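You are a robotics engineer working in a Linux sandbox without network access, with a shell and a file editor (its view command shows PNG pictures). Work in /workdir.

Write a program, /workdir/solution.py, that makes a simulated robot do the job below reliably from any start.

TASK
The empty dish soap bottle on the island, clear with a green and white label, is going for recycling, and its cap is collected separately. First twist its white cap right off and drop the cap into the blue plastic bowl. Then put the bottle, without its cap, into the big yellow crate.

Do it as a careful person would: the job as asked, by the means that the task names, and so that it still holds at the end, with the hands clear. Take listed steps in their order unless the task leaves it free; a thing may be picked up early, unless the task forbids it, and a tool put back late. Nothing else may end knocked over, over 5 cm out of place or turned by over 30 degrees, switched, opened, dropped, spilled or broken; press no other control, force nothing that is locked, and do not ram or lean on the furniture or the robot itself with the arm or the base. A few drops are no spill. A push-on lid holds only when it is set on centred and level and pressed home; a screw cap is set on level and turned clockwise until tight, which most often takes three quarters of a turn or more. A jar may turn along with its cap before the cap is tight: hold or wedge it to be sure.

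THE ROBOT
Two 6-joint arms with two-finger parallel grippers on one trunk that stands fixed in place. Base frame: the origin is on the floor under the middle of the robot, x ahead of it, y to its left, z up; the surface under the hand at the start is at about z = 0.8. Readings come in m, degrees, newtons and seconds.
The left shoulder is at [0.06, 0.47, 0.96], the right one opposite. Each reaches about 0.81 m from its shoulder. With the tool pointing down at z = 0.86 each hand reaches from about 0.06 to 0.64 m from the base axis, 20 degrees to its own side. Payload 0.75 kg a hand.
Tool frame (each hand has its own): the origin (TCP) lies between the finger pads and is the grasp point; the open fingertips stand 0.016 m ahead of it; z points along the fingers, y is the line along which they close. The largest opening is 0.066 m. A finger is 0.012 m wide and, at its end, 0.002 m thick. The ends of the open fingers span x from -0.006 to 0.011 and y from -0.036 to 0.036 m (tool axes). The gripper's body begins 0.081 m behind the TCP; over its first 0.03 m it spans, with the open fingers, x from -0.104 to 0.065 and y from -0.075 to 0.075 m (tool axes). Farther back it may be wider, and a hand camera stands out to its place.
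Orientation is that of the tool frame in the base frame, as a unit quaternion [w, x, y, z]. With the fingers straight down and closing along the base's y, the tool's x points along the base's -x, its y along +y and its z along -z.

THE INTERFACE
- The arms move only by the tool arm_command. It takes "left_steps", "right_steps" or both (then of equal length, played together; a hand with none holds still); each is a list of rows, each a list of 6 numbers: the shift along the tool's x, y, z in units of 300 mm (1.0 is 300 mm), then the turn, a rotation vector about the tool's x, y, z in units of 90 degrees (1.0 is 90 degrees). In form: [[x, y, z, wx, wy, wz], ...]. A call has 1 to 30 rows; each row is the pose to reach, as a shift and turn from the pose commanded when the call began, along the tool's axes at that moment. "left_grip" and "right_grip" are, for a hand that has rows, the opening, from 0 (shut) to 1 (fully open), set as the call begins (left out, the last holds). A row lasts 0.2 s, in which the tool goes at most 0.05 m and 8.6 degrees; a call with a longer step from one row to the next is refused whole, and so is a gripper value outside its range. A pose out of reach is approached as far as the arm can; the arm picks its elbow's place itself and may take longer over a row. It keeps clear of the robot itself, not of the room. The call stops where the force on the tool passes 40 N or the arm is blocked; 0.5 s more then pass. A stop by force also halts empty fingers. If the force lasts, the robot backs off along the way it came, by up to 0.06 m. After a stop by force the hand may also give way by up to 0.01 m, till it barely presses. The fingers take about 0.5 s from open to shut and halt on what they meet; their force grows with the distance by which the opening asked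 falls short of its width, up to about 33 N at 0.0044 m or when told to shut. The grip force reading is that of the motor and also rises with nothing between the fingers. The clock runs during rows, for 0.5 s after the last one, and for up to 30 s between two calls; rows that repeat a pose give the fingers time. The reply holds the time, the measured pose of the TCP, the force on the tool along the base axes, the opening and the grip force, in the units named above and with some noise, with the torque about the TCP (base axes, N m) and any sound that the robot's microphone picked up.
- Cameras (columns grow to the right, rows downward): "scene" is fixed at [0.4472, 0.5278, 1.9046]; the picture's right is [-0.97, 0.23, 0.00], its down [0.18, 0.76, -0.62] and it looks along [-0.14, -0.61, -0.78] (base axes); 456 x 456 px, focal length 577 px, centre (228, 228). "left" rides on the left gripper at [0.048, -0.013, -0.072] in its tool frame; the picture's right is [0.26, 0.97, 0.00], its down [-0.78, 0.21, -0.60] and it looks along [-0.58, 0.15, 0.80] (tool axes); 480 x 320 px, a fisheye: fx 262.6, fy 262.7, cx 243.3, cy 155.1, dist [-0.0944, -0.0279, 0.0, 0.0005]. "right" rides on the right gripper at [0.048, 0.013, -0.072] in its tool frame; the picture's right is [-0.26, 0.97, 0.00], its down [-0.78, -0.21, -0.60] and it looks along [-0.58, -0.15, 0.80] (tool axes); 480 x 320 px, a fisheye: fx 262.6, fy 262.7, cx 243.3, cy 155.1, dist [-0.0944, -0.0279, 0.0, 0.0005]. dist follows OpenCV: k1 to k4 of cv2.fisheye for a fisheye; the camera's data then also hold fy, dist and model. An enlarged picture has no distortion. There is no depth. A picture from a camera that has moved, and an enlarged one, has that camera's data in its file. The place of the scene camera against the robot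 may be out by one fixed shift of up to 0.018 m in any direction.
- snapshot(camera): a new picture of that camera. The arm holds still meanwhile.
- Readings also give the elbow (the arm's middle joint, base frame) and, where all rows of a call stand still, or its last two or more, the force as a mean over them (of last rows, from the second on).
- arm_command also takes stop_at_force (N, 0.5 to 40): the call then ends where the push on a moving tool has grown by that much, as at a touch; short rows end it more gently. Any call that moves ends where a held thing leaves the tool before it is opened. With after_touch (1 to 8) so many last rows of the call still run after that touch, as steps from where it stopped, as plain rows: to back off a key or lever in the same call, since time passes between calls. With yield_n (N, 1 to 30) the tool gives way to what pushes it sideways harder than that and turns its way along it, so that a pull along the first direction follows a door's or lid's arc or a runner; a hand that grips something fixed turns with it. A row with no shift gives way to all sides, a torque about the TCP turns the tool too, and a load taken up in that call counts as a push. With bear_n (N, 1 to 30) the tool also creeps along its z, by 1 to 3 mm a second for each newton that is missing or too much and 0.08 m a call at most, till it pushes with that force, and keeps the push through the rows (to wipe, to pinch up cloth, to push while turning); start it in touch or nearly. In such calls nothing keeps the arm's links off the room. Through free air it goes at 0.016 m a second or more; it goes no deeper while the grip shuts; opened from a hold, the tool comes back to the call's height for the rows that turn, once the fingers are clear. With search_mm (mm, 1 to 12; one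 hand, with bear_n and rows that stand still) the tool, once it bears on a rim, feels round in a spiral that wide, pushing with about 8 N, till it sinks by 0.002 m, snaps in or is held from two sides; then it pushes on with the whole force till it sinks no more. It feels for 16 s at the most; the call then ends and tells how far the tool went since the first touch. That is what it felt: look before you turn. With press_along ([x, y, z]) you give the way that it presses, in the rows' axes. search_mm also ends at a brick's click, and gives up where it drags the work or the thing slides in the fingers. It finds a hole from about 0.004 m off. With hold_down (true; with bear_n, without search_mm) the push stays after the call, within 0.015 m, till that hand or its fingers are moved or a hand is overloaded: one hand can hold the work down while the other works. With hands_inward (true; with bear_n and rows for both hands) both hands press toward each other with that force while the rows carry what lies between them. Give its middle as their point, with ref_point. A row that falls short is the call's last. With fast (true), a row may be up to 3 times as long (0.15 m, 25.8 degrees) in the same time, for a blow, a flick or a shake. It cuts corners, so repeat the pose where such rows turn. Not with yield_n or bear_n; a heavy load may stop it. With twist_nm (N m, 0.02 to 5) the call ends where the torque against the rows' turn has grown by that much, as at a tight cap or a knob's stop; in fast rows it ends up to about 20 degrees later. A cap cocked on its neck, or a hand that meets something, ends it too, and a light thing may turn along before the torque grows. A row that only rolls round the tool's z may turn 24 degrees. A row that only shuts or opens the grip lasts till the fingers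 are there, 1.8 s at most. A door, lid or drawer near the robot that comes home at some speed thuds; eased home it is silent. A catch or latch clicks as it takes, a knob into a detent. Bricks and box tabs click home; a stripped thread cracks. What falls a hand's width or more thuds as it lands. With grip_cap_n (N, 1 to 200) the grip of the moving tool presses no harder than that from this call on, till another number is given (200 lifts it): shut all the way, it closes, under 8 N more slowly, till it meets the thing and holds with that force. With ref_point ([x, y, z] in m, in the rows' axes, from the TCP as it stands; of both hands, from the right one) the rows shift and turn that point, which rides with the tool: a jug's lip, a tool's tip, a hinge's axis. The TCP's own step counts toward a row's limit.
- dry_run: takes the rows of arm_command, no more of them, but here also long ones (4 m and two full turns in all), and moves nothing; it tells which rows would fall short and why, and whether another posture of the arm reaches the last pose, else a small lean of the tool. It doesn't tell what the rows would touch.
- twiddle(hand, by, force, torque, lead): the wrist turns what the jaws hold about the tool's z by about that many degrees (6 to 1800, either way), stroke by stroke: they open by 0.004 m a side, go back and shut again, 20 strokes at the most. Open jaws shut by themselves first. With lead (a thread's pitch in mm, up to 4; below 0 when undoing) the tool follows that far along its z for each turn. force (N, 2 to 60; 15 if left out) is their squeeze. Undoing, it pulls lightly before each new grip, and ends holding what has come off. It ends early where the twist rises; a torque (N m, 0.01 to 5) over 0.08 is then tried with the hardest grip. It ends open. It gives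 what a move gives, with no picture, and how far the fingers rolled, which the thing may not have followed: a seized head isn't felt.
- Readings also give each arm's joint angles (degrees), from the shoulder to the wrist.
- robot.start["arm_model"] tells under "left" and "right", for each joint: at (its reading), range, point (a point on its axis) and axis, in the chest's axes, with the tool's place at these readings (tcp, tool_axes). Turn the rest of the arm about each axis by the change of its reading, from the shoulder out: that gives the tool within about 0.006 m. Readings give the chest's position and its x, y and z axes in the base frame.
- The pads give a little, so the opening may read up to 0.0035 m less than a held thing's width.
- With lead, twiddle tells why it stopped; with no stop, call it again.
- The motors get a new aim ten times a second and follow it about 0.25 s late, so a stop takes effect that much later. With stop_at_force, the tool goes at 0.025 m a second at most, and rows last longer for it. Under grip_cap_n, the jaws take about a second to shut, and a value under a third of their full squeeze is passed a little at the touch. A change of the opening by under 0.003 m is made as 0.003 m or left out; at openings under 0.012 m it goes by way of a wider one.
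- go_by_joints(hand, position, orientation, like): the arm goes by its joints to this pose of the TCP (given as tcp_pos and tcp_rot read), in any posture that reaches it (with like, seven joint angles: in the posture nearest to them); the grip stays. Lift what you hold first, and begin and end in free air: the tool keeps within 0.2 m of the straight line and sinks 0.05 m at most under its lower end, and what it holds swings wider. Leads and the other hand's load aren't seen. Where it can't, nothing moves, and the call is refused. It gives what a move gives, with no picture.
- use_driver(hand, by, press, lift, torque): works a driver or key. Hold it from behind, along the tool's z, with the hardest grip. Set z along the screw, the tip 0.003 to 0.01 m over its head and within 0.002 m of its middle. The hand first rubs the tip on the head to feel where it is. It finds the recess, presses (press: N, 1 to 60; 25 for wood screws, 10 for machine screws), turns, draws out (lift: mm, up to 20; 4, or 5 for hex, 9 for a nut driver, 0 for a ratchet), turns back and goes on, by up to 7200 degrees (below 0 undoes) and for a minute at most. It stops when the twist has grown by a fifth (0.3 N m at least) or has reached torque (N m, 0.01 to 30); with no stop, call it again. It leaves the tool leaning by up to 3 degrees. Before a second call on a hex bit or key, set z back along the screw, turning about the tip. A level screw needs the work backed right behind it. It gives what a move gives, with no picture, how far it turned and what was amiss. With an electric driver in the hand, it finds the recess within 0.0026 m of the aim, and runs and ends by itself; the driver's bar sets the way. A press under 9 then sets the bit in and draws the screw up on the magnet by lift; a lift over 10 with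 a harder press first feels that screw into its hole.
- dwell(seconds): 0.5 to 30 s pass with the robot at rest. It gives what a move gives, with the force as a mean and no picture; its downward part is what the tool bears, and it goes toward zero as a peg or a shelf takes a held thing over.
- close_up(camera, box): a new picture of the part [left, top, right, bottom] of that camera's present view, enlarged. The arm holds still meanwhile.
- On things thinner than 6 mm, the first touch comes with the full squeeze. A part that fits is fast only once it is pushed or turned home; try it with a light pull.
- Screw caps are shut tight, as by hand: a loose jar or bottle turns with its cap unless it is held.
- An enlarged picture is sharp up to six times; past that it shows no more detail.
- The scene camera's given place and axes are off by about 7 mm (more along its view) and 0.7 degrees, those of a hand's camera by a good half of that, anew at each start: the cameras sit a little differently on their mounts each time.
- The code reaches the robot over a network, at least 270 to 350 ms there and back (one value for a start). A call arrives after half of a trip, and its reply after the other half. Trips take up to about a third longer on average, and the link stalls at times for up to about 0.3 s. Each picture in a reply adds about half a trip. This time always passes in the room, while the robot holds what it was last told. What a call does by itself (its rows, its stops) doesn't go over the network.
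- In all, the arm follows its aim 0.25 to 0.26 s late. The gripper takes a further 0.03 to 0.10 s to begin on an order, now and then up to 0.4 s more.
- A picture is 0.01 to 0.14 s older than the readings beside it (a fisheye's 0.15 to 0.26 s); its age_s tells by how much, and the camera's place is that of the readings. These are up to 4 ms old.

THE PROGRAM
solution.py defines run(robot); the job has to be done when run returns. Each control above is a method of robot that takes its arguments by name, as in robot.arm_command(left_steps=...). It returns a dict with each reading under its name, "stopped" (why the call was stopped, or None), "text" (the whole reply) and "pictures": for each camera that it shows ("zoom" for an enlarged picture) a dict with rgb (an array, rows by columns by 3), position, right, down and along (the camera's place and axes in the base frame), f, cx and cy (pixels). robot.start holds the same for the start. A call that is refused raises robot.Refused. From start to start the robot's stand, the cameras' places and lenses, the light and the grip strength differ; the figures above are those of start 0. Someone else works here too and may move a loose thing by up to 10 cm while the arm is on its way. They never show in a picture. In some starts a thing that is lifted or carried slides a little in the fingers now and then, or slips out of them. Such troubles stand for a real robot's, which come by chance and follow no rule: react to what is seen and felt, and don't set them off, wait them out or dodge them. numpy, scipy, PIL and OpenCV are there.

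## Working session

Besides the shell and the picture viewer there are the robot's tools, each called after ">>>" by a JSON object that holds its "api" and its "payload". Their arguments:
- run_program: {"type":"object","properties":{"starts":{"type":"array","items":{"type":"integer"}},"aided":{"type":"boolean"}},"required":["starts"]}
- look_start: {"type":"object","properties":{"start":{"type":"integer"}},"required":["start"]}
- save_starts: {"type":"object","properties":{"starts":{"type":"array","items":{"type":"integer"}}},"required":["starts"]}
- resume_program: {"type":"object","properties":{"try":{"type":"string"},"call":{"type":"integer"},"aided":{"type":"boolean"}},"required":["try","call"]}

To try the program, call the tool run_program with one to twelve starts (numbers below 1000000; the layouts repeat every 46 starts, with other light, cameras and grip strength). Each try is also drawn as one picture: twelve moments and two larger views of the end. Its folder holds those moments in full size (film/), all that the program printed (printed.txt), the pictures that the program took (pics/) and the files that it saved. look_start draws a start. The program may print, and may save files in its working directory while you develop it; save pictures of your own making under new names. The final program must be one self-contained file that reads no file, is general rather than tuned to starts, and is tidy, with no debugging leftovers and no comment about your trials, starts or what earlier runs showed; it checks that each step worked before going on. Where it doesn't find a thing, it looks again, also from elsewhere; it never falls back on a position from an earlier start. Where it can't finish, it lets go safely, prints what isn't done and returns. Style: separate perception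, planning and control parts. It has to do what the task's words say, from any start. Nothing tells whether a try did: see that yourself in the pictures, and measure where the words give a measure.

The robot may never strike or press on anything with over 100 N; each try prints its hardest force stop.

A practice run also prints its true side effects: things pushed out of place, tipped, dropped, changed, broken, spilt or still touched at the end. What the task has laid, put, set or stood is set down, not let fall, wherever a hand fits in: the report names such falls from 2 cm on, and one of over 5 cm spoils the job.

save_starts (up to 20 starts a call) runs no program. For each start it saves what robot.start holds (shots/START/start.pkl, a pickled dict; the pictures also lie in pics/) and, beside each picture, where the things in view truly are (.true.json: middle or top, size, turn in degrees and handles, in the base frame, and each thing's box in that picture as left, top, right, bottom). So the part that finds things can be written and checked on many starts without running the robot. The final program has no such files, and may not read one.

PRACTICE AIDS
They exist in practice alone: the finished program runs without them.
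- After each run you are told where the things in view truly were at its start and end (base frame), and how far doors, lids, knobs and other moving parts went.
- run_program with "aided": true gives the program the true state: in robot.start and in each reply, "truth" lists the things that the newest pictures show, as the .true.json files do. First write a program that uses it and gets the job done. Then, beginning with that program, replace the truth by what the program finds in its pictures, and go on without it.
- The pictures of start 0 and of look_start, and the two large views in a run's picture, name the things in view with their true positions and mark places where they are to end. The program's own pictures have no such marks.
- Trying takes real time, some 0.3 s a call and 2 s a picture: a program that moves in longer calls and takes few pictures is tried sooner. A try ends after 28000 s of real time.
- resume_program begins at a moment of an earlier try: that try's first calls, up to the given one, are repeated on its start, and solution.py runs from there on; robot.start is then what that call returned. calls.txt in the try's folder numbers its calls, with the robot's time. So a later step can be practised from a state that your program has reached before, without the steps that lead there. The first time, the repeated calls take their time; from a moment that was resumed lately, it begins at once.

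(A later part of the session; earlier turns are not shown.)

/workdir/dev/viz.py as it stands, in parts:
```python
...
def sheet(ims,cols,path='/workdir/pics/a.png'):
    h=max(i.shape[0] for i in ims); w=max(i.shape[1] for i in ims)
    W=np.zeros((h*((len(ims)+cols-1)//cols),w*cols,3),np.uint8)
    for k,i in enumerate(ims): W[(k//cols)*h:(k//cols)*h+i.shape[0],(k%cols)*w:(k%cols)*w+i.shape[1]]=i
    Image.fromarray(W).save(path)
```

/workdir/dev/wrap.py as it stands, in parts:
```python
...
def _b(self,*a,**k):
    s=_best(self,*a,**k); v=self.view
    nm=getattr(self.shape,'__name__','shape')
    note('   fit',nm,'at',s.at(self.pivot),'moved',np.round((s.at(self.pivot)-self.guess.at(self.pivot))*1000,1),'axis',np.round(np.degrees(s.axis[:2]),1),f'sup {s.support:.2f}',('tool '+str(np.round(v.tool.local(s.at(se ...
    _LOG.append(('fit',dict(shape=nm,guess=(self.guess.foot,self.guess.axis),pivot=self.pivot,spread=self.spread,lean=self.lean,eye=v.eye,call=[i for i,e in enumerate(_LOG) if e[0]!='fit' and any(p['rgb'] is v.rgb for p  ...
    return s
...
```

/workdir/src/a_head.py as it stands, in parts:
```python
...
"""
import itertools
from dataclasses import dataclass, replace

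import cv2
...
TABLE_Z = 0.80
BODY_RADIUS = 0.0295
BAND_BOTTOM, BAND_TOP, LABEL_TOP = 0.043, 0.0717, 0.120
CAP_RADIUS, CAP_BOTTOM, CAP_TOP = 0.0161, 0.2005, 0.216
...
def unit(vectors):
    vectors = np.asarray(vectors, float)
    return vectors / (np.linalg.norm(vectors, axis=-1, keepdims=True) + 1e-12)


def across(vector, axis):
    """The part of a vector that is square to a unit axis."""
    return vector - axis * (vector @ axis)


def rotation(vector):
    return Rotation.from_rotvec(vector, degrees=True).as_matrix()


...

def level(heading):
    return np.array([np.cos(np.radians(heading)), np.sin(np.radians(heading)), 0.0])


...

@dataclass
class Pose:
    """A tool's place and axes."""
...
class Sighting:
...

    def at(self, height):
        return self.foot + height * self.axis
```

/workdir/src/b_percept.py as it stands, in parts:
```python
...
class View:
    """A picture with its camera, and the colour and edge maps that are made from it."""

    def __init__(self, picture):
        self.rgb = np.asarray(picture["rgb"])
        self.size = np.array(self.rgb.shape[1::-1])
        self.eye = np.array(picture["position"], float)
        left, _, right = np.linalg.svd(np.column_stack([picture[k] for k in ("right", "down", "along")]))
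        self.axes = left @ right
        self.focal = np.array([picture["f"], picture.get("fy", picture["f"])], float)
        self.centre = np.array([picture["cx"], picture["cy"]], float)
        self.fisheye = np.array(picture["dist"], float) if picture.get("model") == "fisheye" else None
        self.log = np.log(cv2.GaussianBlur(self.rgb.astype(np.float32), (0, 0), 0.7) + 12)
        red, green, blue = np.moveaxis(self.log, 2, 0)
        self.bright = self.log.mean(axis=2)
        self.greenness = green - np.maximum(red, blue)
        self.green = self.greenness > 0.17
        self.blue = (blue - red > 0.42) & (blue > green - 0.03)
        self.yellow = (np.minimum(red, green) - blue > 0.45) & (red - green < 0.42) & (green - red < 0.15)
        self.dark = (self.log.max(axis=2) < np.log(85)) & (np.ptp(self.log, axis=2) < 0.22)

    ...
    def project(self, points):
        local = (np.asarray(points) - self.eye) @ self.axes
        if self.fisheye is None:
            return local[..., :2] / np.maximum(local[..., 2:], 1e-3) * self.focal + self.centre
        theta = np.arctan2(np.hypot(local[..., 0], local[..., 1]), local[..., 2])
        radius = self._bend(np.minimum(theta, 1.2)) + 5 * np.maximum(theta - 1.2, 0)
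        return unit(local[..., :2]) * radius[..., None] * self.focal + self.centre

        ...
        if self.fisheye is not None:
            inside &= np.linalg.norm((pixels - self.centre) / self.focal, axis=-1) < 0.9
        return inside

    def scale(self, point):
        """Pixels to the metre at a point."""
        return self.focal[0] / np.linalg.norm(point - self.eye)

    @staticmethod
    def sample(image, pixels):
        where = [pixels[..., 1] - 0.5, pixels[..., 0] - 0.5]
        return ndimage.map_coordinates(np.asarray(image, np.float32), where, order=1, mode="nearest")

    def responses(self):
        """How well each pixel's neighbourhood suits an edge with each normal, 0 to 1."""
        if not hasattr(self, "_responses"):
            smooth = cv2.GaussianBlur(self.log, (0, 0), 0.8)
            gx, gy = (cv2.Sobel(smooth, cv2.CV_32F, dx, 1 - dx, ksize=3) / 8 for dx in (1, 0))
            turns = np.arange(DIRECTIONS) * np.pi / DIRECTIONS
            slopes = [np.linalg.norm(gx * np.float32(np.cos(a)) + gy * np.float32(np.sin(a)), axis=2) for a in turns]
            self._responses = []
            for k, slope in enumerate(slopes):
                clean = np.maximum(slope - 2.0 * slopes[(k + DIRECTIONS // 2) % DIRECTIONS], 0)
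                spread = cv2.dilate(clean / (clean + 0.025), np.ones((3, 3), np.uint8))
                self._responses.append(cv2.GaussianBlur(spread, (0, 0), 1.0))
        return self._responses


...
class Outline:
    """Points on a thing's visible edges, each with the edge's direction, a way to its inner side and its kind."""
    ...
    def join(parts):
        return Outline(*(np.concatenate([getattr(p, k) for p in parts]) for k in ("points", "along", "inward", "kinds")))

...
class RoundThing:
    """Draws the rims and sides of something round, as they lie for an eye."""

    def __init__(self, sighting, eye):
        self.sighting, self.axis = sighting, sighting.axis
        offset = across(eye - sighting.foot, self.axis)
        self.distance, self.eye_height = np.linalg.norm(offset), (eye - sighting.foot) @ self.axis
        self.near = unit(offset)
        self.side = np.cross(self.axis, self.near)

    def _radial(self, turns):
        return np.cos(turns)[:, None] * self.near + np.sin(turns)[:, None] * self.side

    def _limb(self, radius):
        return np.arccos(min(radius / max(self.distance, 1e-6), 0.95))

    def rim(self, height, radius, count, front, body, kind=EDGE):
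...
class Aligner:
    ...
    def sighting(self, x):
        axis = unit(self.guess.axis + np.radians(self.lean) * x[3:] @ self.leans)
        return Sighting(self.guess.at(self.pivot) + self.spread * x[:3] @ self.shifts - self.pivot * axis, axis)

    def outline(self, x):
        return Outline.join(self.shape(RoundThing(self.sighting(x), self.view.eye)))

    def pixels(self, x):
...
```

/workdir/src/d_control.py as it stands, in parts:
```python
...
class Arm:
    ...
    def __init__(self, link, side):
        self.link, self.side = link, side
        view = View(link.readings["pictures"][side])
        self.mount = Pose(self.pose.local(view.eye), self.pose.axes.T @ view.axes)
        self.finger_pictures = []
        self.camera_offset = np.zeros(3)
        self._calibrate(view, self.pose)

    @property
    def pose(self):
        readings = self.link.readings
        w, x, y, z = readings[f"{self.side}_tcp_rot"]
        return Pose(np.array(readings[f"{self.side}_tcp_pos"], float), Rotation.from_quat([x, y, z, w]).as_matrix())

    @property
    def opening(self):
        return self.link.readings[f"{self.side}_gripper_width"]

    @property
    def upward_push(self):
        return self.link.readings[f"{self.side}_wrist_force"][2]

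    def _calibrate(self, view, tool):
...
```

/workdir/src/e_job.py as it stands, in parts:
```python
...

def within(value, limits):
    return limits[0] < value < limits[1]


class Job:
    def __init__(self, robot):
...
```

```bash
cd /workdir && python3 dev/sum.py 014; ls runs | tail -20; cat dev/n.sh dev/show.py dev/load.py; nproc
```

```text
014_start5 6c minsup capp0.87,capp0.92 w[] F9
014_start7 57c minsup open0.42,capp0.67,capp0.75 w[30] F21
014_start8 83c minsup capp0.64,capp0.68,capp0.68 w[30, 40] F32
014_start9 81c minsup capp0.69,ring0.70,capp0.72 w[30, 37, 35] F33
014_start10 81c minsup capp0.69,capp0.71,capp0.72 w[30, 40, 37, 30, 28] F30
014_start11 82c minsup capp0.62,ring0.63,capp0.71 w[30, 39] F28
014_start12 83c minsup capp0.63,capp0.66,capp0.71 w[30, 40] F36
014_start13 87c minsup capp0.61,capp0.65,capp0.66 w[31, 40] F20
014_start14 82c minsup ring0.58,capp0.65,ring0.67 w[30, 42, 38] F27
014_start15 85c minsup capp0.63,capp0.65,ring0.65 w[30, 41, 31] F34
014_start16 81c minsup ring0.65,capp0.71,capp0.72 w[30, 40] F24
014_start17 83c minsup capp0.61,capp0.63,ring0.67 w[30, 41, 38, 34] F24
011_start2
012_start0
013_start1
013_start3
013_start4
013_start5
013_start6
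013_start7
014_start10
014_start11
014_start12
014_start13
014_start14
014_start15
014_start16
014_start17
014_start5
014_start7
014_start8
014_start9
#!/bin/bash
# n.sh RUN [from] [to] : notes of a run
sed 's/ Mz [-0-9.]*//; s/arm_ //; s/: the force on the tool passed its limit//; s/ (the readings are from after the stop)//; s/out of reach, approached as far as the arm can/OOR/' /workdir/runs/$1*/notes.txt | awk -F'[][]' -v a=${2:-0} -v b=${3:-9999} '$2>=a && $2<=b' | cut -c1-${W:-200}
# show.py RUN first last [cols] : pictures of a run with the fits drawn in
import sys
exec(open('/workdir/dev/load.py').read())
start,L=pickle.load(open(glob.glob(f'/workdir/runs/{sys.argv[1]}*/log.pkl')[0],'rb'))
lo,hi=int(sys.argv[2]),int(sys.argv[3]); cols=int(sys.argv[4]) if len(sys.argv)>4 else 4
ims=[];n=0
for i,(name,k,o) in enumerate(L):
    if name=='fit': continue
    n+=1
    if lo<=n<=hi:
        for c,p in o.get('pictures',{}).items():
            fits=[e[2] for e in L if e[0]=='fit' and i in e[1]['call']]
            im=p['rgb'].copy()
            for f,col in zip(sorted(fits,key=lambda f:-f['support']),[(255,0,0),(0,0,255)]):
                for q in f['px']:
                    if np.all(np.abs(q)<3000): cv2.circle(im,tuple(np.round((q-0.5)*16).astype(int)),9,col,-1,cv2.LINE_AA,4)
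            if im.shape[0]>320: im=cv2.resize(im,(im.shape[1]*320//im.shape[0],320),interpolation=cv2.INTER_AREA)
            t=f"{n} {k.get('camera')} "+' '.join(f"{f['support']:.2f}" for f in fits)
            cv2.putText(im,t,(3,14),0,0.5,(0,0,0),3); cv2.putText(im,t,(3,14),0,0.5,(255,255,0),1); ims.append(im)
sheet(ims,cols)
for _f in ('src/a_head.py','src/b_percept.py','src/b2_find.py','src/c_plan.py','dev/viz.py'):
    exec(compile(open('/workdir/'+_f).read(),_f,'exec'))
2
```

```bash
cd /workdir && cat > dev/tr.py <<'EOF'
# tr.py PREFIX : how the true places of the task's things changed
import sys,glob,pickle,numpy as np
for d in sorted(glob.glob(f'/workdir/runs/{sys.argv[1]}*'),key=lambda d:(d.split('_')[0],int(d.split('start')[1]))):
    try: s,L=pickle.load(open(d+'/log.pkl','rb'))
    except Exception as e: continue
    C=[e for e in L if e[0]!='fit']; last={}; out=[]
    for i,(n,k,o) in enumerate([(0,0,s)]+C):
        for t in o.get('truth',[]):
            if not any(w in t['name'] for w in ('soap',)): continue
            p=np.array(t['centre']); nm=t['name'].split()[-1]
            if nm not in last or np.linalg.norm(p-last[nm])>0.012:
                last[nm]=p; out.append(f"{nm[:3]}@{i}{np.round(p,2).tolist()}")
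    print(d.split('/')[-1],' '.join(out))
EOF
python3 dev/tr.py 014; python3 dev/show.py 014_start7 54 60 3; W=170 dev/n.sh 014_start7 50 60
```

```text
014_start5 bot@0[0.37, -0.1, 0.91] cap@0[0.37, -0.1, 1.01]
014_start7 bot@0[0.37, -0.15, 0.91] cap@0[0.37, -0.15, 1.01] cap@32[0.37, -0.15, 1.02] cap@34[0.37, -0.15, 1.04] cap@35[0.35, -0.17, 1.06] cap@43[0.38, 0.04, 0.98] cap@45[0.38, 0.04, 0.92] cap@46[0.38, 0.05, 0.88] cap@48[0.39, 0.06, 0.82]
014_start8 bot@0[0.37, -0.1, 0.91] cap@0[0.37, -0.1, 1.01] cap@32[0.37, -0.1, 1.02] cap@34[0.37, -0.1, 1.04] cap@35[0.35, -0.13, 1.06] cap@43[0.37, 0.08, 0.98] cap@45[0.38, 0.08, 0.92] cap@46[0.38, 0.09, 0.88] cap@48[0.4, 0.11, 0.82] bot@68[0.37, -0.1, 0.93] bot@69[0.35, -0.12, 1.16] bot@70[0.42, -0.45, 1.14] bot@72[0.41, -0.45, 1.01] bot@73[0.41, -0.45, 0.94] bot@75[0.42, -0.45, 0.93]
014_start9 bot@0[0.37, -0.05, 0.91] cap@0[0.37, -0.05, 1.01] cap@32[0.37, -0.05, 1.02] cap@34[0.37, -0.05, 1.05] cap@35[0.34, -0.08, 1.07] cap@42[0.38, 0.12, 0.97] cap@44[0.4, 0.15, 0.91] cap@45[0.41, 0.16, 0.87] cap@47[0.41, 0.18, 0.82] bot@67[0.37, -0.05, 0.93] bot@68[0.35, -0.07, 1.15] bot@69[0.39, -0.38, 1.13] bot@71[0.39, -0.38, 1.01] bot@72[0.39, -0.38, 0.94] bot@74[0.4, -0.38, 0.92] bot@79[0.39, -0.37, 0.92]
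014_start10 bot@0[0.37, -0.15, 0.91] cap@0[0.37, -0.15, 1.01] cap@32[0.37, -0.15, 1.02] cap@34[0.37, -0.15, 1.04] cap@35[0.34, -0.18, 1.06] cap@43[0.37, 0.01, 0.98] cap@45[0.38, 0.03, 0.91] cap@46[0.39, 0.05, 0.88] cap@48[0.4, 0.07, 0.82] bot@68[0.37, -0.15, 0.93] bot@69[0.35, -0.17, 1.15] bot@70[0.41, -0.5, 1.12] bot@72[0.41, -0.5, 1.0] bot@73[0.41, -0.5, 0.93] bot@78[0.42, -0.49, 0.92]
014_start11 bot@0[0.37, -0.1, 0.91] cap@0[0.37, -0.1, 1.01] cap@32[0.37, -0.11, 1.02] cap@34[0.37, -0.11, 1.04] cap@35[0.34, -0.13, 1.06] cap@43[0.37, 0.07, 0.98] cap@45[0.38, 0.08, 0.93] cap@46[0.38, 0.08, 0.88] cap@48[0.4, 0.11, 0.82] bot@68[0.37, -0.1, 0.93] bot@69[0.35, -0.11, 1.16] bot@70[0.41, -0.45, 1.14] bot@72[0.41, -0.45, 1.02] bot@73[0.41, -0.45, 0.94] bot@75[0.41, -0.45, 0.93] bot@79[0.42, -0.45, 0.92]
014_start12 bot@0[0.37, -0.05, 0.91] cap@0[0.37, -0.05, 1.01] cap@34[0.37, -0.05, 1.03] cap@36[0.37, -0.06, 1.06] cap@37[0.35, -0.08, 1.07] cap@44[0.39, 0.13, 0.97] cap@46[0.39, 0.15, 0.91] cap@47[0.39, 0.17, 0.87] cap@49[0.4, 0.18, 0.82] bot@69[0.37, -0.06, 0.93] bot@70[0.36, -0.08, 1.16] bot@71[0.44, -0.4, 1.13] bot@73[0.43, -0.4, 1.01] bot@74[0.44, -0.39, 0.94] bot@76[0.44, -0.39, 0.92]
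014_start13 bot@0[0.37, -0.15, 0.91] cap@0[0.37, -0.15, 1.01] cap@36[0.37, -0.15, 1.02] cap@38[0.37, -0.15, 1.04] cap@39[0.34, -0.17, 1.06] cap@47[0.38, 0.04, 0.98] cap@49[0.38, 0.04, 0.92] cap@50[0.37, 0.04, 0.88] cap@52[0.38, 0.08, 0.82] bot@72[0.37, -0.16, 0.93] bot@73[0.36, -0.17, 1.16] bot@74[0.41, -0.51, 1.15] bot@76[0.41, -0.51, 1.02] bot@77[0.41, -0.51, 0.94] bot@79[0.41, -0.5, 0.93]
014_start14 bot@0[0.37, -0.1, 0.91] cap@0[0.37, -0.1, 1.01] cap@32[0.37, -0.1, 1.02] cap@34[0.37, -0.1, 1.04] cap@35[0.34, -0.13, 1.06] cap@43[0.35, 0.06, 0.99] cap@45[0.36, 0.07, 0.92] cap@46[0.38, 0.07, 0.88] cap@48[0.4, 0.14, 0.82] bot@68[0.37, -0.1, 0.93] bot@69[0.35, -0.12, 1.17] bot@70[0.38, -0.5, 1.14] bot@72[0.37, -0.5, 1.02] bot@73[0.38, -0.51, 0.94] bot@75[0.38, -0.5, 0.93] bot@77[0.38, -0.51, 0.92] bot@79[0.39, -0.5, 0.92]
014_start15 bot@0[0.37, -0.05, 0.91] cap@0[0.37, -0.05, 1.01] cap@36[0.37, -0.05, 1.02] cap@38[0.37, -0.05, 1.04] cap@39[0.35, -0.08, 1.06] cap@46[0.36, 0.12, 0.98] cap@48[0.37, 0.14, 0.92] cap@49[0.38, 0.14, 0.87] cap@51[0.39, 0.17, 0.82] bot@71[0.37, -0.05, 0.93] bot@72[0.36, -0.07, 1.16] bot@73[0.4, -0.41, 1.13] bot@75[0.4, -0.41, 1.01] bot@76[0.4, -0.41, 0.94] bot@79[0.4, -0.41, 0.92]
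014_start16 bot@0[0.37, -0.15, 0.91] cap@0[0.37, -0.15, 1.01] cap@32[0.37, -0.15, 1.02] cap@34[0.37, -0.15, 1.04] cap@35[0.35, -0.18, 1.06] cap@43[0.35, 0.02, 0.99] cap@45[0.37, 0.03, 0.92] cap@46[0.39, 0.05, 0.89] cap@48[0.4, 0.07, 0.82] bot@68[0.37, -0.15, 0.93] bot@69[0.35, -0.17, 1.16] bot@70[0.38, -0.51, 1.14] bot@72[0.37, -0.51, 1.01] bot@73[0.38, -0.51, 0.94] bot@75[0.38, -0.51, 0.92]
014_start17 bot@0[0.37, -0.1, 0.91] cap@0[0.37, -0.1, 1.01] cap@34[0.37, -0.1, 1.02] cap@36[0.37, -0.1, 1.04] cap@37[0.35, -0.13, 1.06] cap@45[0.38, 0.08, 0.98] cap@47[0.38, 0.09, 0.92] cap@48[0.39, 0.1, 0.87] cap@50[0.4, 0.12, 0.82] bot@69[0.37, -0.1, 0.93] bot@70[0.35, -0.12, 1.16] bot@71[0.41, -0.43, 1.13] bot@73[0.4, -0.44, 1.01] bot@74[0.41, -0.43, 0.94] bot@76[0.41, -0.43, 0.92]
[50] r t=79.8 n 1  [0.3631, 0.0215, 0.9665] F [0.1, 1.5, -7.1] w 0.0656 0.1 q [58, 32, 62, 0, 65, 0]  
[51]      T right cap [0.391, 0.062, 0.815] 0
[51] bowl Container(foot=array([0.3864, 0.0613, 0.8   ]), turn=np.float64(18.373497167459806), support=0.9149124862925142)
[52] r t=82.0 n 4  [0.3437, -0.0105, 1.0816] F [0.6, 0.6, -7.6] w 0.0656 0.1 q [58, 24, 54, 0, 82, 0]  
[54]    fit open_bottle at [ 0.3865 -0.1411  0.9186] moved [  3.6 -17.4   8.6] axis [0.3 1. ] sup 0.42 
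```

View /workdir/pics/a.png

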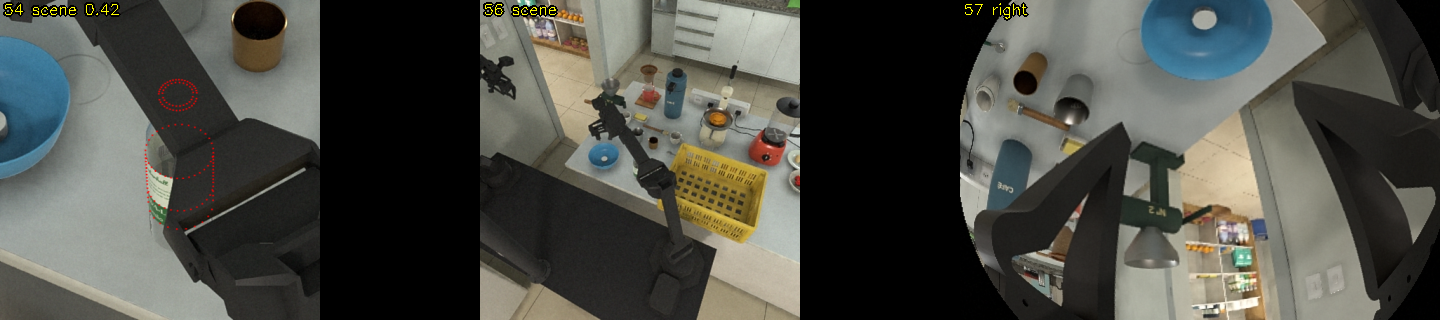

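```bash
cd /workdir && for d in runs/014_start{8,9,10,11,12,13,14,15,16,17}; do grep -h "\] crate" $d/notes.txt | sed 's/Container(foot=array//g; s/np.float64//g; s/, 0.8 *\]/]/g' | sed -E 's/([0-9]\.[0-9]{3})[0-9]+/\1/g' | cut -c1-170; grep -h "\] bowl" $d/notes.txt | sed 's/Container(foot=array//g; s/turn=np.float64([^)]*),//g; s/, 0.8 *\]/]/g' | sed -E 's/([0-9]\.[0-9]{3})[0-9]+/\1/g' | tr '\n' ' ' | cut -c1-200; echo; done; ls runs/014_start9 runs/014_start9/film; cat dev/ev1.py dev/viz.py
```

```text
[71] crate ([ 0.411, -0.452,  0.8   ]), turn=(182.640), support=0.896) None
[44] bowl ([0.387, 0.095]),  support=0.923) [47] bowl ([0.392, 0.108]),  support=0.766) [51] bowl ([0.389, 0.097]),  support=0.872) 

[70] crate ([ 0.398, -0.387,  0.8   ]), turn=(-0.082), support=0.841) ([ 0.392, -0.605,  0.8   ]), turn=(143.017), support=0.553)
[43] bowl ([0.403, 0.179]),  support=0.960) [46] bowl ([0.394, 0.166]),  support=0.891) [50] bowl ([0.406, 0.177]),  support=0.909) 

[71] crate ([ 0.408, -0.505,  0.8   ]), turn=(0.850), support=0.877) None
[44] bowl ([0.392, 0.069]),  support=0.825) [47] bowl ([0.391 , 0.073]),  support=0.813) [51] bowl ([0.395, 0.072]),  support=0.921) 

[71] crate ([ 0.404, -0.459,  0.8   ]), turn=(1.470), support=0.881) None
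[44] bowl ([0.386, 0.087]),  support=0.809) [47] bowl ([0.391, 0.105]),  support=0.709) [51] bowl ([0.389, 0.092]),  support=0.873) 

[72] crate ([ 0.426, -0.396,  0.8   ]), turn=(0.855), support=0.843) None
[45] bowl ([0.392, 0.176]),  support=0.952) [48] bowl ([0.384, 0.159]),  support=0.877) [52] bowl ([0.394 , 0.175]),  support=0.920) 

[75] crate ([ 0.404, -0.504,  0.8   ]), turn=(0.569), support=0.892) None
[48] bowl ([0.382, 0.046]),  support=0.939) [51] bowl ([0.392, 0.052]),  support=0.779) [55] bowl ([0.384, 0.045]),  support=0.885) 

[71] crate ([ 0.373, -0.507,  0.8   ]), turn=(1.368), support=0.883) None
[44] bowl ([0.384, 0.077]),  support=0.792) [47] bowl ([0.391, 0.103]),  support=0.677) [51] bowl ([0.388, 0.094]),  support=0.817) 

[74] crate ([ 0.394 , -0.416,  0.8   ]), turn=(2.297), support=0.879) None
[47] bowl ([0.386, 0.149]),  support=0.946) [50] bowl ([0.395, 0.154 ]),  support=0.806) [54] bowl ([0.388, 0.151]),  support=0.901) 

[71] crate ([ 0.369, -0.514,  0.8   ]), turn=(-0.246), support=0.830) None
[44] bowl ([0.394, 0.063]),  support=0.865) [47] bowl ([0.392, 0.066]),  support=0.787) [51] bowl ([0.393, 0.062]),  support=0.889) 

[72] crate ([ 0.403, -0.438,  0.8   ]), turn=(-0.056), support=0.860) None
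[46] bowl ([0.391, 0.110]),  support=0.947) [49] bowl ([0.389, 0.112]),  support=0.796) [52] bowl ([0.392 , 0.111]),  support=0.906) 

runs/014_start9:
calls.txt
film
film.png
log.pkl
notes.txt
pics
printed.txt
solution.py

runs/014_start9/film:
00_0s.png
01_6s.png
02_18s.png
03_30s.png
04_44s.png
05_55s.png
06_67s.png
07_79s.png
08_87s.png
09_97s.png
10_112s.png
11_122s.png
exec(open('/workdir/dev/load.py').read())
import sys
cam=sys.argv[1]
for n in range(60):
    s=pickle.load(open(f'shots/{n}/start.pkl','rb'))
    T={t['name']:t for f in glob.glob(f'shots/{n}/pics/*.true.json') for t in json.load(open(f))['things']}
    v=View(s['pictures'][cam])
    B=np.array(T['dish soap bottle']['centre']); B[2]=0.8
    t=time.time(); g=label_guesses(v); w=find_bowl(v); t1=time.time(); c=find_crate(v); t2=time.time()
    f=lambda o,P: None if o is None else f"{np.round((o.foot-P)[:2]*1000).astype(int)} {o.support:.2f}"
    print(n,len(g),[np.round((x.foot-B)[:2]*1000).astype(int).tolist() for x in g[:1]],'bowl',f(w,B+[0.02,0.21,0]),'crate',f(c,B+[0.03,-0.35,0]),c and round((c.turn+90)%180-90),f'{t1-t:.1f} {t2-t1:.1f}')
import pickle, json, glob, time
import numpy as np, cv2
from PIL import Image
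np.set_printoptions(suppress=True,linewidth=200,precision=4)
def qm(q): return Rotation.from_quat([q[1],q[2],q[3],q[0]]).as_matrix()
def overlay(view,outlines,S=2,crop=None,txt=None,size=None):
    im=cv2.resize(view.rgb,None,fx=S,fy=S,interpolation=cv2.INTER_CUBIC)
    allp=[]
    for o,col in zip(outlines,[(255,0,0),(0,0,255),(255,0,255),(0,255,255)]):
        px=view.project(o.points if hasattr(o,'points') else o); allp.append(px)
        for p in px:
            if np.all(np.abs(p)<5000): cv2.circle(im,tuple(np.round((p*S-0.5)*16).astype(int)),14,col,-1,cv2.LINE_AA,4)
    if crop:
        px=allp[0][view.holds(allp[0])]
        c=((px.min(0)+px.max(0))/2*S).astype(int) if len(px) else view.size*S//2
        big=np.pad(im,((crop[1],crop[1]),(crop[0],crop[0]),(0,0)))
        im=big[c[1]+crop[1]//2:c[1]+crop[1]//2+crop[1],c[0]+crop[0]//2:c[0]+crop[0]//2+crop[0]].copy()
    if size: im=cv2.resize(im,size,interpolation=cv2.INTER_AREA)
    if txt: cv2.putText(im,txt,(3,14),0,0.45,(0,0,0),3); cv2.putText(im,txt,(3,14),0,0.45,(255,255,0),1)
    return im
def sheet(ims,cols,path='/workdir/pics/a.png'):
    h=max(i.shape[0] for i in ims); w=max(i.shape[1] for i in ims)
    W=np.zeros((h*((len(ims)+cols-1)//cols),w*cols,3),np.uint8)
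    for k,i in enumerate(ims): W[(k//cols)*h:(k//cols)*h+i.shape[0],(k%cols)*w:(k%cols)*w+i.shape[1]]=i
    Image.fromarray(W).save(path)
```

```bash
cd /workdir && W=210 dev/n.sh 014_start9 0 90 | grep -v '  T ' | sed 's/ F \[[^]]*\]//' | cut -c1-150
```

```text
[2]    fit capped_bottle at [ 0.3665 -0.0499  0.9107] moved [ 0.9 -2.3  0.7] axis [ 0.1 -0.2] sup 0.88 
[3] l t=5.7 n 17  [0.2764, 0.1039, 1.0334] w 0.066 0.2 q [60, -10, 116, -1, 32, 0]  
[4]    fit capped_bottle at [ 0.3726 -0.0415  0.9151] moved [ 6.   9.  -9.9] axis [ 0.7 -1. ] sup 0.86 tool [-50.2   9.7 203.8]
[5] go_b l t=9.2 n 0  [0.3111, 0.0559, 0.9475] w 0.066 0.1 q [59, 10, 133, 0, -36, 0]  
[6]    fit capped_bottle at [ 0.3617 -0.0547  0.9162] moved [-10.9 -13.3   1.2] axis [ 2.5 -1.4] sup 0.90 tool [ -4.5 -13.7 125.5]
[7] l t=11.5 n 2  [0.3202, 0.0327, 0.9375] w 0.066 0.0 q [59, 15, 127, 0, -35, 1]  
[8] l t=12.7 n 2  [0.326, 0.0076, 0.9376] w 0.066 0.0 q [60, 18, 122, 0, -32, 2]  
[9]    fit capped_bottle at [ 0.3632 -0.0547  0.9174] moved [1.5 0.  1.1] axis [ 2.4 -0.9] sup 0.93 tool [-2.7  1.6 75.5]
[10] l t=14.8 n 2  [0.336, -0.0114, 0.9335] w 0.066 0.1 q [60, 21, 117, 0, -31, 2]  
[11] l t=15.8 n 1  [0.3425, -0.0223, 0.9276] w 0.066 0.0 q [60, 24, 114, 0, -31, 2]  
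[12]    fit capped_bottle at [ 0.3641 -0.0549  0.9184] moved [ 0.9 -0.1  1.1] axis [ 2.5 -0.9] sup 0.89 tool [-3.   3.  40.1]
[13] l t=18.0 n 2  [0.3555, -0.0416, 0.923] w 0.066 0.1 q [60, 28, 108, 0, -29, 1]  
[14] l t=19.0 n 1  [0.3641, -0.0552, 0.9181] w 0.066 0.1 q [60, 30, 104, 0, -28, 2]  
[15]    fit capped_bottle at [ 0.3654 -0.0546  0.9198] moved [1.3 0.3 1.3] axis [ 2.3 -0.9] sup 0.88 tool [-1.6  1.7 -0.4]
[16] l t=21.8 n 1 {'left_grip': 0.0} [0.3658, -0.0556, 0.9184] w 0.0527 32.5 q [60, 31, 104, 0, -28, 2]  
[17] r t=24.0 n 7  [0.3419, -0.089, 1.1] w 0.066 0.1 q [54, 27, 43, 0, 110, 0]  
[18]    fit capped_bottle at [ 0.3674 -0.037   1.0191] moved [ 2.  17.6  3.1] axis [-4.5 -2.1] sup 0.76 tool [-55.8   9.9  80.9]
[19] r t=27.0 n 3  [0.3536, -0.0586, 1.0771] w 0.066 0.1 q [55, 33, 38, -2, 107, 0]  
[20] r t=28.2 n 2  [0.3649, -0.0393, 1.0617] w 0.066 0.2 q [56, 37, 34, -2, 105, 0]  
[21]    fit capped_bottle at [ 0.3702 -0.0389  1.0148] moved [ 2.8 -1.9 -4.3] axis [-7.1 -2.8] sup 0.72 tool [ 0.5 -2.6 47.3]
[22] r t=30.5 n 2  [0.3701, -0.0347, 1.0144] w 0.066 0.0 q [56, 36, 45, -4, 95, 0]  
[23] r t=31.6 n 1  [0.3698, -0.0391, 1.0175] w 0.066 0.0 q [56, 32, 51, -4, 90, 2]  
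[24]    fit capped_bottle at [ 0.3685 -0.0395  1.0139] moved [-1.8 -0.6 -1. ] axis [-6.6 -0.4] sup 0.69 tool [1.1 0.6 3.4]
[25] r t=34.3 n 1 {'right_grip': 0.0} [0.3695, -0.039, 1.018] w 0.0304 32.2 q [56, 32, 52, -4, 90, 2]  
[26] r t=37.4 n 11  [0.3673, -0.0385, 1.0193] w 0.0304 32.7 q [56, 32, 52, -4, 90, -158]  
[27] r t=38.6 n 1 {'right_grip': 0.66} [0.3684, -0.0393, 1.0198] w 0.0434 0.1 q [56, 32, 52, -5, 90, -158]  
[28] r t=42.3 n 14  [0.3693, -0.0392, 1.0229] w 0.0434 0.1 q [56, 32, 52, -5, 90, 162]  
[29] r t=43.5 n 1 {'right_grip': 0.0} [0.3689, -0.0391, 1.0231] w 0.0304 32.8 q [56, 32, 52, -4, 90, 162]  
[30] r t=48.8 n 22  [0.3674, -0.0392, 1.0269] w 0.0304 33.6 q [56, 31, 51, -5, 90, -158]  
[31]    fit label_outline at [ 0.3677 -0.0576  0.9162] moved [ 2.5 -3.1  1.5] axis [2.2 0. ] sup 0.84 tool [2.3 0.5 2.1]
[32] r t=51.2 n 4  [0.3665, -0.0408, 1.0364] w 0.0304 32.6 q [56, 31, 49, -5, 92, -158]  
[33]    fit label_outline at [ 0.3678 -0.0577  0.9163] moved [ 2.6 -3.2  1.5] axis [ 2.1 -0. ] sup 0.88 tool [2.2 0.5 2.1]
[33] rise 0.009500000000000064 5.197522368149965e-05
[34] r t=53.4 n 3  [0.364, -0.0436, 1.0631] w 0.0304 32.1 q [56, 31, 44, -5, 97, -158]  
[35] r t=54.8 n 3  [0.3417, -0.0726, 1.083] w 0.0304 33.4 q [55, 31, 40, 0, 109, -160]  
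[36] r t=57.2 n 8  [0.3412, -0.0738, 1.0861] w 0.0304 33.2 q [55, 31, 40, 0, 110, -1]  
[37] l t=58.5 n 1 {'left_grip': 1.0} [0.3676, -0.057, 0.918] w 0.0657 0.0 q [60, 31, 104, 0, -28, 2]  
[38] l t=60.5 n 6  [0.3305, 0.0088, 0.928] w 0.0657 0.0 q [60, 19, 121, 0, -32, 2]  
[39] go_b l t=63.0 n 0  [0.2799, 0.096, 1.0186] w 0.0657 0.1 q [60, -4, 109, 0, 43, 0]  
[40] l t=66.8 n 15  [0.3198, 0.4726, 1.1582] w 0.0657 0.1 q [-2, -22, 94, 2, 99, -2]  
[42] r t=71.0 n 14  [0.3713, 0.1225, 0.9839] w 0.0304 33.2 q [62, 45, 42, -1, 57, 0]  
[43] bowl Container(foot=array([0.4039, 0.1799, 0.8   ]), turn=np.float64(23.324276108076905), support=0.9606882547549056)
[44] r t=73.2 n 4  [0.3853, 0.1513, 0.9248] w 0.0304 33.1 q [62, 51, 44, 0, 44, 0]  
[45] r t=74.7 n 3  [0.3963, 0.1677, 0.8839] w 0.0304 32.6 q [62, 57, 42, 0, 36, 0]  
[46] bowl Container(foot=array([0.394, 0.166, 0.8  ]), turn=np.float64(-0.7236895469210737), support=0.8910730697156088)
[47] r t=76.5 n 1 {'right_grip': 1.0} [0.3974, 0.1692, 0.8844] w 0.066 0.0 q [62, 57, 42, -1, 35, 0]  
[48] r t=77.9 n 3  [0.3832, 0.1421, 0.9377] w 0.066 0.1 q [62, 51, 41, 0, 51, 0]  
[49] r t=79.0 n 1  [0.3855, 0.1445, 0.9685] w 0.066 0.2 q [62, 50, 36, 0, 54, 0]  
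[50] bowl Container(foot=array([0.4066, 0.1776, 0.8   ]), turn=np.float64(19.960893029478086), support=0.909433501780731)
[51] r t=81.2 n 4  [0.3666, 0.1106, 1.088] w 0.066 0.2 q [62, 34, 46, 0, 54, 0]  
[53]    fit open_bottle at [ 0.3687 -0.0522  0.9135] moved [ 1.  -0.2  3.5] axis [-0.  -0.2] sup 0.84 
[54] r t=84.8 n 7  [0.3295, -0.1135, 1.0983] w 0.066 0.2 q [53, 6, 76, 1, 81, -1]  
[55]    fit open_bottle at [ 0.3736 -0.0392  1.0006] moved [ 4.6 15.8  3.5] axis [-5.7 -0.2] sup 0.83 tool [-56.3   8.1 118.2]
[56] r t=87.1 n 2  [0.3385, -0.0966, 1.0673] w 0.066 0.1 q [53, 2, 91, 0, 59, -4]  
[57] r t=88.3 n 2  [0.3462, -0.0782, 1.0494] w 0.066 0.1 q [54, 1, 99, 0, 42, -8]  
[58]    fit ring_outline at [ 0.3714 -0.0388  1.0013] moved [-2.2  0.4  0.7] axis [-4.5  0.4] sup 0.80 tool [-6.9  0.9 67.9]
[59] r t=90.1 n 2  [0.3491, -0.0712, 1.0435] w 0.066 0.1 q [54, 2, 99, 0, 40, -8]  
[60] r t=91.3 n 2  [0.3583, -0.0587, 1.0201] w 0.066 0.0 q [54, 7, 97, 0, 39, -7]  
[61]    fit ring_outline at [ 0.3697 -0.0395  0.9997] moved [-1.7 -0.7 -1.6] axis [-4.7  1.6] sup 0.77 tool [-4.8  0.7 30.1]
[62] r t=93.5 n 2  [0.3654, -0.047, 0.9992] w 0.066 0.1 q [54, 11, 95, 1, 37, -8]  
[63] r t=94.5 n 1  [0.3702, -0.0402, 0.9866] w 0.066 0.0 q [54, 13, 95, 0, 36, -8]  
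[64]    fit ring_outline at [ 0.3664 -0.0396  1.0002] moved [-3.2 -0.1  0.5] axis [-6.1  0.6] sup 0.70 tool [ -6.6   1.7 -11.3]
[65] r t=96.9 n 1 {'right_grip': 0.0} [0.3715, -0.0389, 0.9877] w 0.0372 31.8 q [54, 13, 94, 0, 36, -8]  
[67] r t=100.2 n 5  [0.3731, -0.0362, 1.0129] w 0.0372 31.9 q [54, 13, 89, 0, 43, -8]  
[68] r t=102.2 n 6  [0.3547, -0.0612, 1.2344] w 0.0372 31.4 q [54, 14, 45, 0, 85, 0]  
[69] r t=105.4 n 12  [0.4047, -0.3847, 1.2137] w 0.035 32.4 q [14, -17, 85, 1, 79, 0]  
[70] crate Container(foot=array([ 0.3987, -0.3874,  0.8   ]), turn=np.float64(-0.0823170608307779), support=0.8417486460049387) Container(foot=array([
[71] r t=108.9 n 7  [0.4034, -0.3882, 1.0897] w 0.035 32.5 q [13, -22, 113, 1, 56, 0]  
[72] r t=110.5 n 4  [0.4029, -0.3853, 1.021] w 0.035 32.1 q [13, -21, 126, 1, 40, -1]  
[73] r t=112.0 n 3  [0.4031, -0.3849, 1.0145] w 0.035 32.3 q [13, -21, 127, 2, 38, -1]  
[74] r t=113.4 n 3  [0.4033, -0.3849, 1.009] w 0.035 32.6 q [13, -20, 128, 1, 37, -1]  
[75] r t=114.8 n 3  [0.4041, -0.385, 1.004] w 0.035 32.2 q [13, -20, 128, 1, 36, -1]  
[76] r t=116.2 n 3  [0.4065, -0.3845, 1.0042] w 0.0347 32.0 q [13, -20, 129, 1, 34, -1]  
[78] r t=118.1 n 1 {'right_grip': 1.0} [0.4036, -0.384, 0.996] w 0.0657 0.0 q [14, -19, 130, 1, 34, -1]  
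[79] r t=119.7 n 4  [0.3743, -0.3906, 1.0236] w 0.0657 0.0 q [14, -26, 129, 1, 44, -1]  
[80] r t=121.1 n 3  [0.3424, -0.3983, 1.1095] w 0.0657 0.0 q [14, -23, 105, 0, 81, 0]  
```

```bash
cd /workdir && python3 - <<'EOF'
exec(open('/workdir/dev/load.py').read())
ims=[]
for st in (8,9,14):
    s,L=pickle.load(open(f'runs/014_start{st}/log.pkl','rb'))
    P=[o['pictures']['right'] for n,k,o in L if n=='snapshot' and k['camera']=='right']
    for p in P[-3:]:
        ims.append(p['rgb'])
sheet(ims,3)
EOF
```

```text
(no output)
```

View /workdir/pics/a.png

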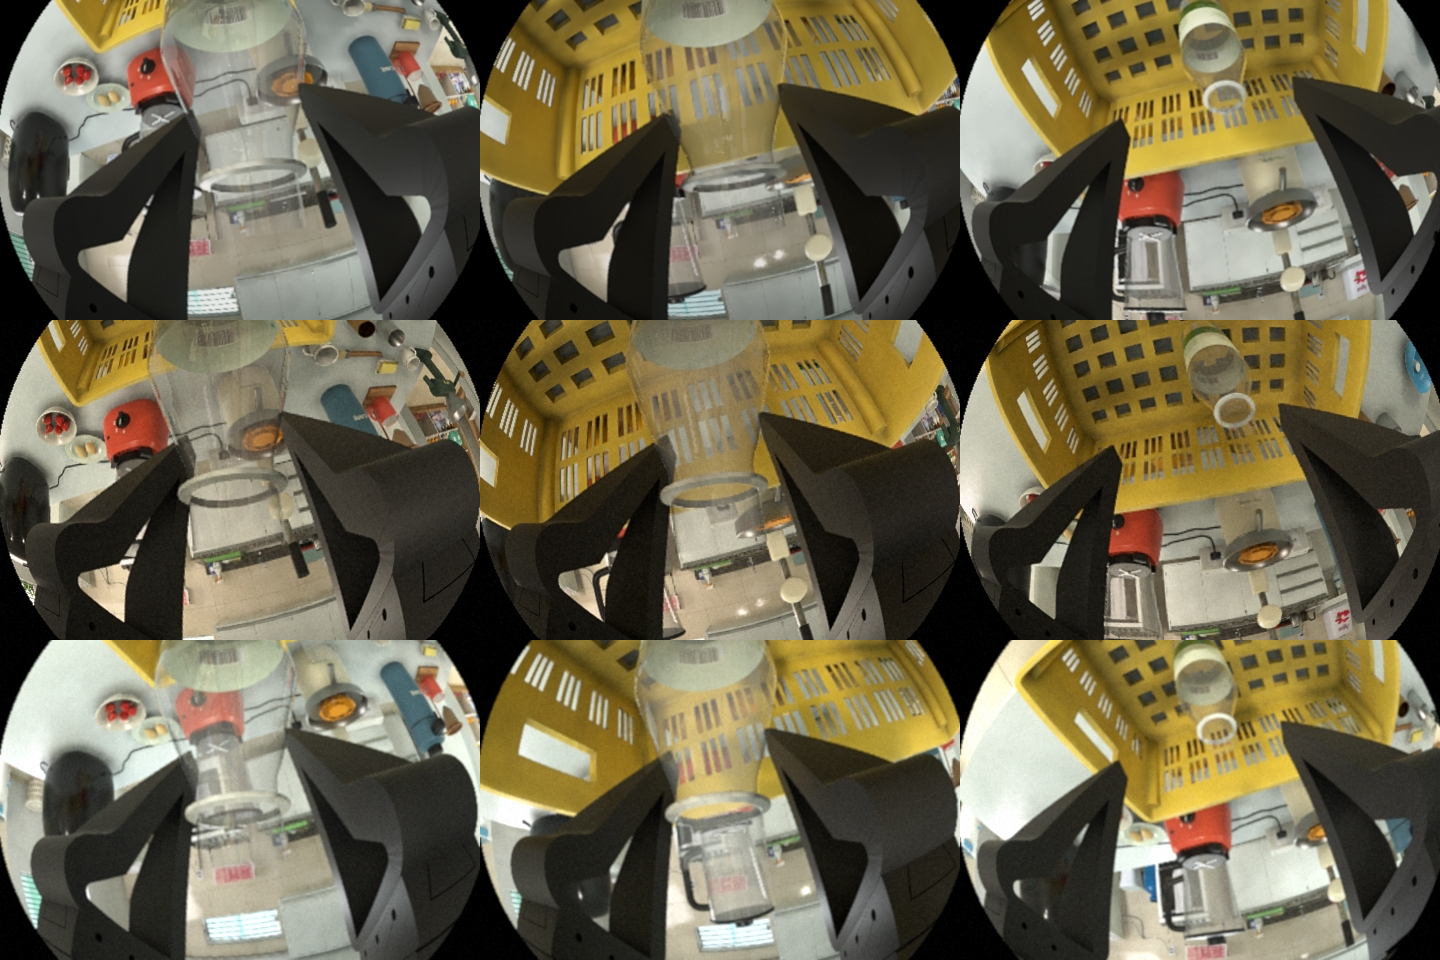

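View /workdir/runs/014_start9/film/04_44s.png

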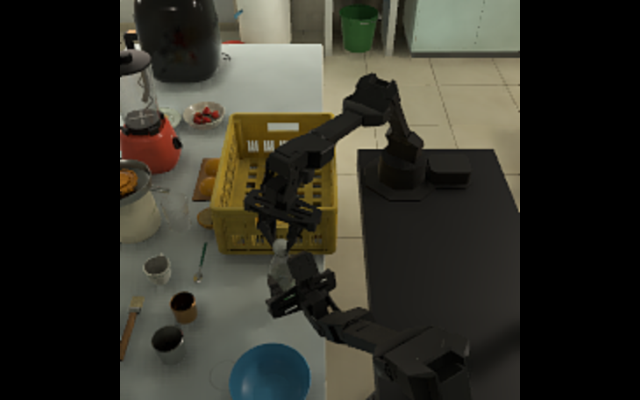

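```bash
cd /workdir && cp -r src src_v1 && python3 - <<'EOF'
import pickle,numpy as np
s=pickle.load(open('shots/0/start.pkl','rb'))
m=s['arm_model']['right']
js=m['joints'] if isinstance(m,dict) and 'joints' in m else m
print(type(m), list(m.keys()) if isinstance(m,dict) else len(m))
for j in (js if isinstance(js,list) else []): print(j.get('range'),j.get('at'))
for n in range(0,60,4):
    p=pickle.load(open(f'shots/{n}/start.pkl','rb'))['pictures']['scene']
    print(n,np.round(p['position'],2),np.round(p['along'],2),round(p['f']))
EOF
grep -n "tool_axes\|angle_between" src/*.py | cut -c1-120
```

```text
<class 'dict'> ['at', 'range', 'point', 'axis', 'slides', 'tcp', 'tool_axes']
0 [0.45 0.53 1.9 ] [-0.14 -0.61 -0.78] 577
4 [0.5  0.62 1.84] [-0.18 -0.72 -0.67] 626
8 [ 0.15 -1.21  1.87] [ 0.2   0.76 -0.63] 626
12 [0.61 0.67 1.74] [-0.3  -0.68 -0.67] 518
16 [0.67 0.7  1.67] [-0.38 -0.73 -0.57] 506
20 [ 1.1  -0.27  1.82] [-0.68  0.12 -0.72] 339
24 [0.92 0.54 1.69] [-0.62 -0.56 -0.55] 369
28 [0.96 0.54 1.65] [-0.65 -0.56 -0.51] 362
32 [0.96 0.51 1.69] [-0.65 -0.53 -0.55] 358
36 [0.33 0.52 1.93] [-0.02 -0.64 -0.76] 576
40 [0.83 0.27 1.94] [-0.52 -0.33 -0.79] 343
44 [0.73 0.7  1.62] [-0.45 -0.73 -0.51] 468
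48 [1.41 0.45 1.79] [-0.78 -0.37 -0.5 ] 444
52 [-0.3  -0.38  1.81] [ 0.6   0.26 -0.76] 371
56 [0.39 0.51 1.94] [-0.08 -0.64 -0.77] 594
src/a_head.py:50:def angle_between(a, b):
src/a_head.py:56:    return rotation(unit(np.cross(a, b)) * angle_between(a, b))
src/a_head.py:67:def tool_axes(heading, pitch):
```

```bash
cd /workdir && python3 - <<'EOF'
import pickle,numpy as np
s=pickle.load(open('shots/0/start.pkl','rb'))
print(s['arm_model']['right']['range'])
EOF
python3 - <<'EOF'
import re
p='/workdir/src/a_head.py'; s=open(p).read()
a=s.index('def tool_axes'); b=s.index('@dataclass\nclass Pose')
s=s[:a]+s[b:]
s=s.replace('''    def at(self, height):
        return self.foot + height * self.axis
''','''    @property
    def upright(self):
        return self.axis[2] > 0.7

    def at(self, height):
        return self.foot + height * self.axis
''')
s=s.replace('''def level(heading):''','''def at_height(point, z):
    return np.array([point[0], point[1], z])


def level(heading):''')
s=s.replace('''def rotation(vector):''','''def within(value, limits):
    return limits[0] < value < limits[1]


def rotation(vector):''')
s=s.replace("import itertools\n","import itertools\nfrom contextlib import suppress\n")
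s=s.replace("BODY_RADIUS = 0.0295\n","BODY_RADIUS = 0.0295\n")
open(p,'w').write(s)

p='/workdir/src/b_percept.py'; s=open(p).read()
s=s.replace('''    """Draws the rims and sides of something round, as they lie for an eye."""

    def __init__(self, sighting, eye):
        self.sighting, self.axis = sighting, sighting.axis
        offset = across(eye - sighting.foot, self.axis)
        self.distance, self.eye_height = np.linalg.norm(offset), (eye - sighting.foot) @ self.axis
        self.near = unit(offset)
''','''    """Draws the rims and sides of something round for an eye, whose height along the axis tells which rims show."""

    def __init__(self, sighting, eye, eye_height):
        self.sighting, self.axis, self.eye_height = sighting, sighting.axis, eye_height
        offset = across(eye - sighting.foot, self.axis)
        self.distance, self.near = np.linalg.norm(offset), unit(offset)
''')
s=s.replace('''        return Outline.join(self.shape(RoundThing(self.sighting(x), self.view.eye)))
''','''        eye_height = (self.view.eye - self.guess.foot) @ self.guess.axis
        return Outline.join(self.shape(RoundThing(self.sighting(x), self.view.eye, eye_height)))
''')
s=s.replace('''    """A picture with its camera, and the colour and edge maps that are made from it."""

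    def __init__(self, picture):
        self.rgb = np.asarray(picture["rgb"])
''','''    """A picture with its camera, and the colour and edge maps that are made from it.

    `enlarge`, where the camera offers it, gives a sharper view of a box in the picture.
    """

    def __init__(self, picture, enlarge=None):
        self.rgb, self.enlarge, self._responses = np.asarray(picture["rgb"]), enlarge, []
''')
s=s.replace('''        self.bright = self.log.mean(axis=2)
        self.greenness = green - np.maximum(red, blue)
        self.green = self.greenness > 0.17
''','''        self.whiteness = self.log.min(axis=2)
        self.green = green - np.maximum(red, blue) > 0.17
''')
s=s.replace('''        if not hasattr(self, "_responses"):
''','''        if not self._responses:
''').replace('''            self._responses = []
            for k''','''            for k''')
s=s.replace('''    @staticmethod
    def sample(''','''    def closer(self, point, radius):
        """The sharpest view to be had of what lies within a radius of a point."""
        if self.enlarge is None:
            return self
        half = min(radius * self.scale(point), self.size.min() / 2)
        middle = np.clip(self.project(point), half, self.size - half)
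        return self.enlarge(np.r_[middle - half, middle + half].round().astype(int).tolist())

    @staticmethod
    def sample(''')
open(p,'w').write(s)
p='/workdir/dev/wrap.py'; s=open(p).read()
s=s.replace("RoundThing(s,v.eye)","RoundThing(s,v.eye,(v.eye-s.foot)@s.axis)")
open(p,'w').write(s)
EOF
grep -n "bright\b\|greenness" src/*.py dev/*.py | cut -c1-140
```

```text
[[-175.0, 175.0], [-104.0, 70.0], [0.0, 0.0], [2.0, 178.0], [-175.0, 175.0], [-105.0, 126.0], [-175.0, 175.0]]
```

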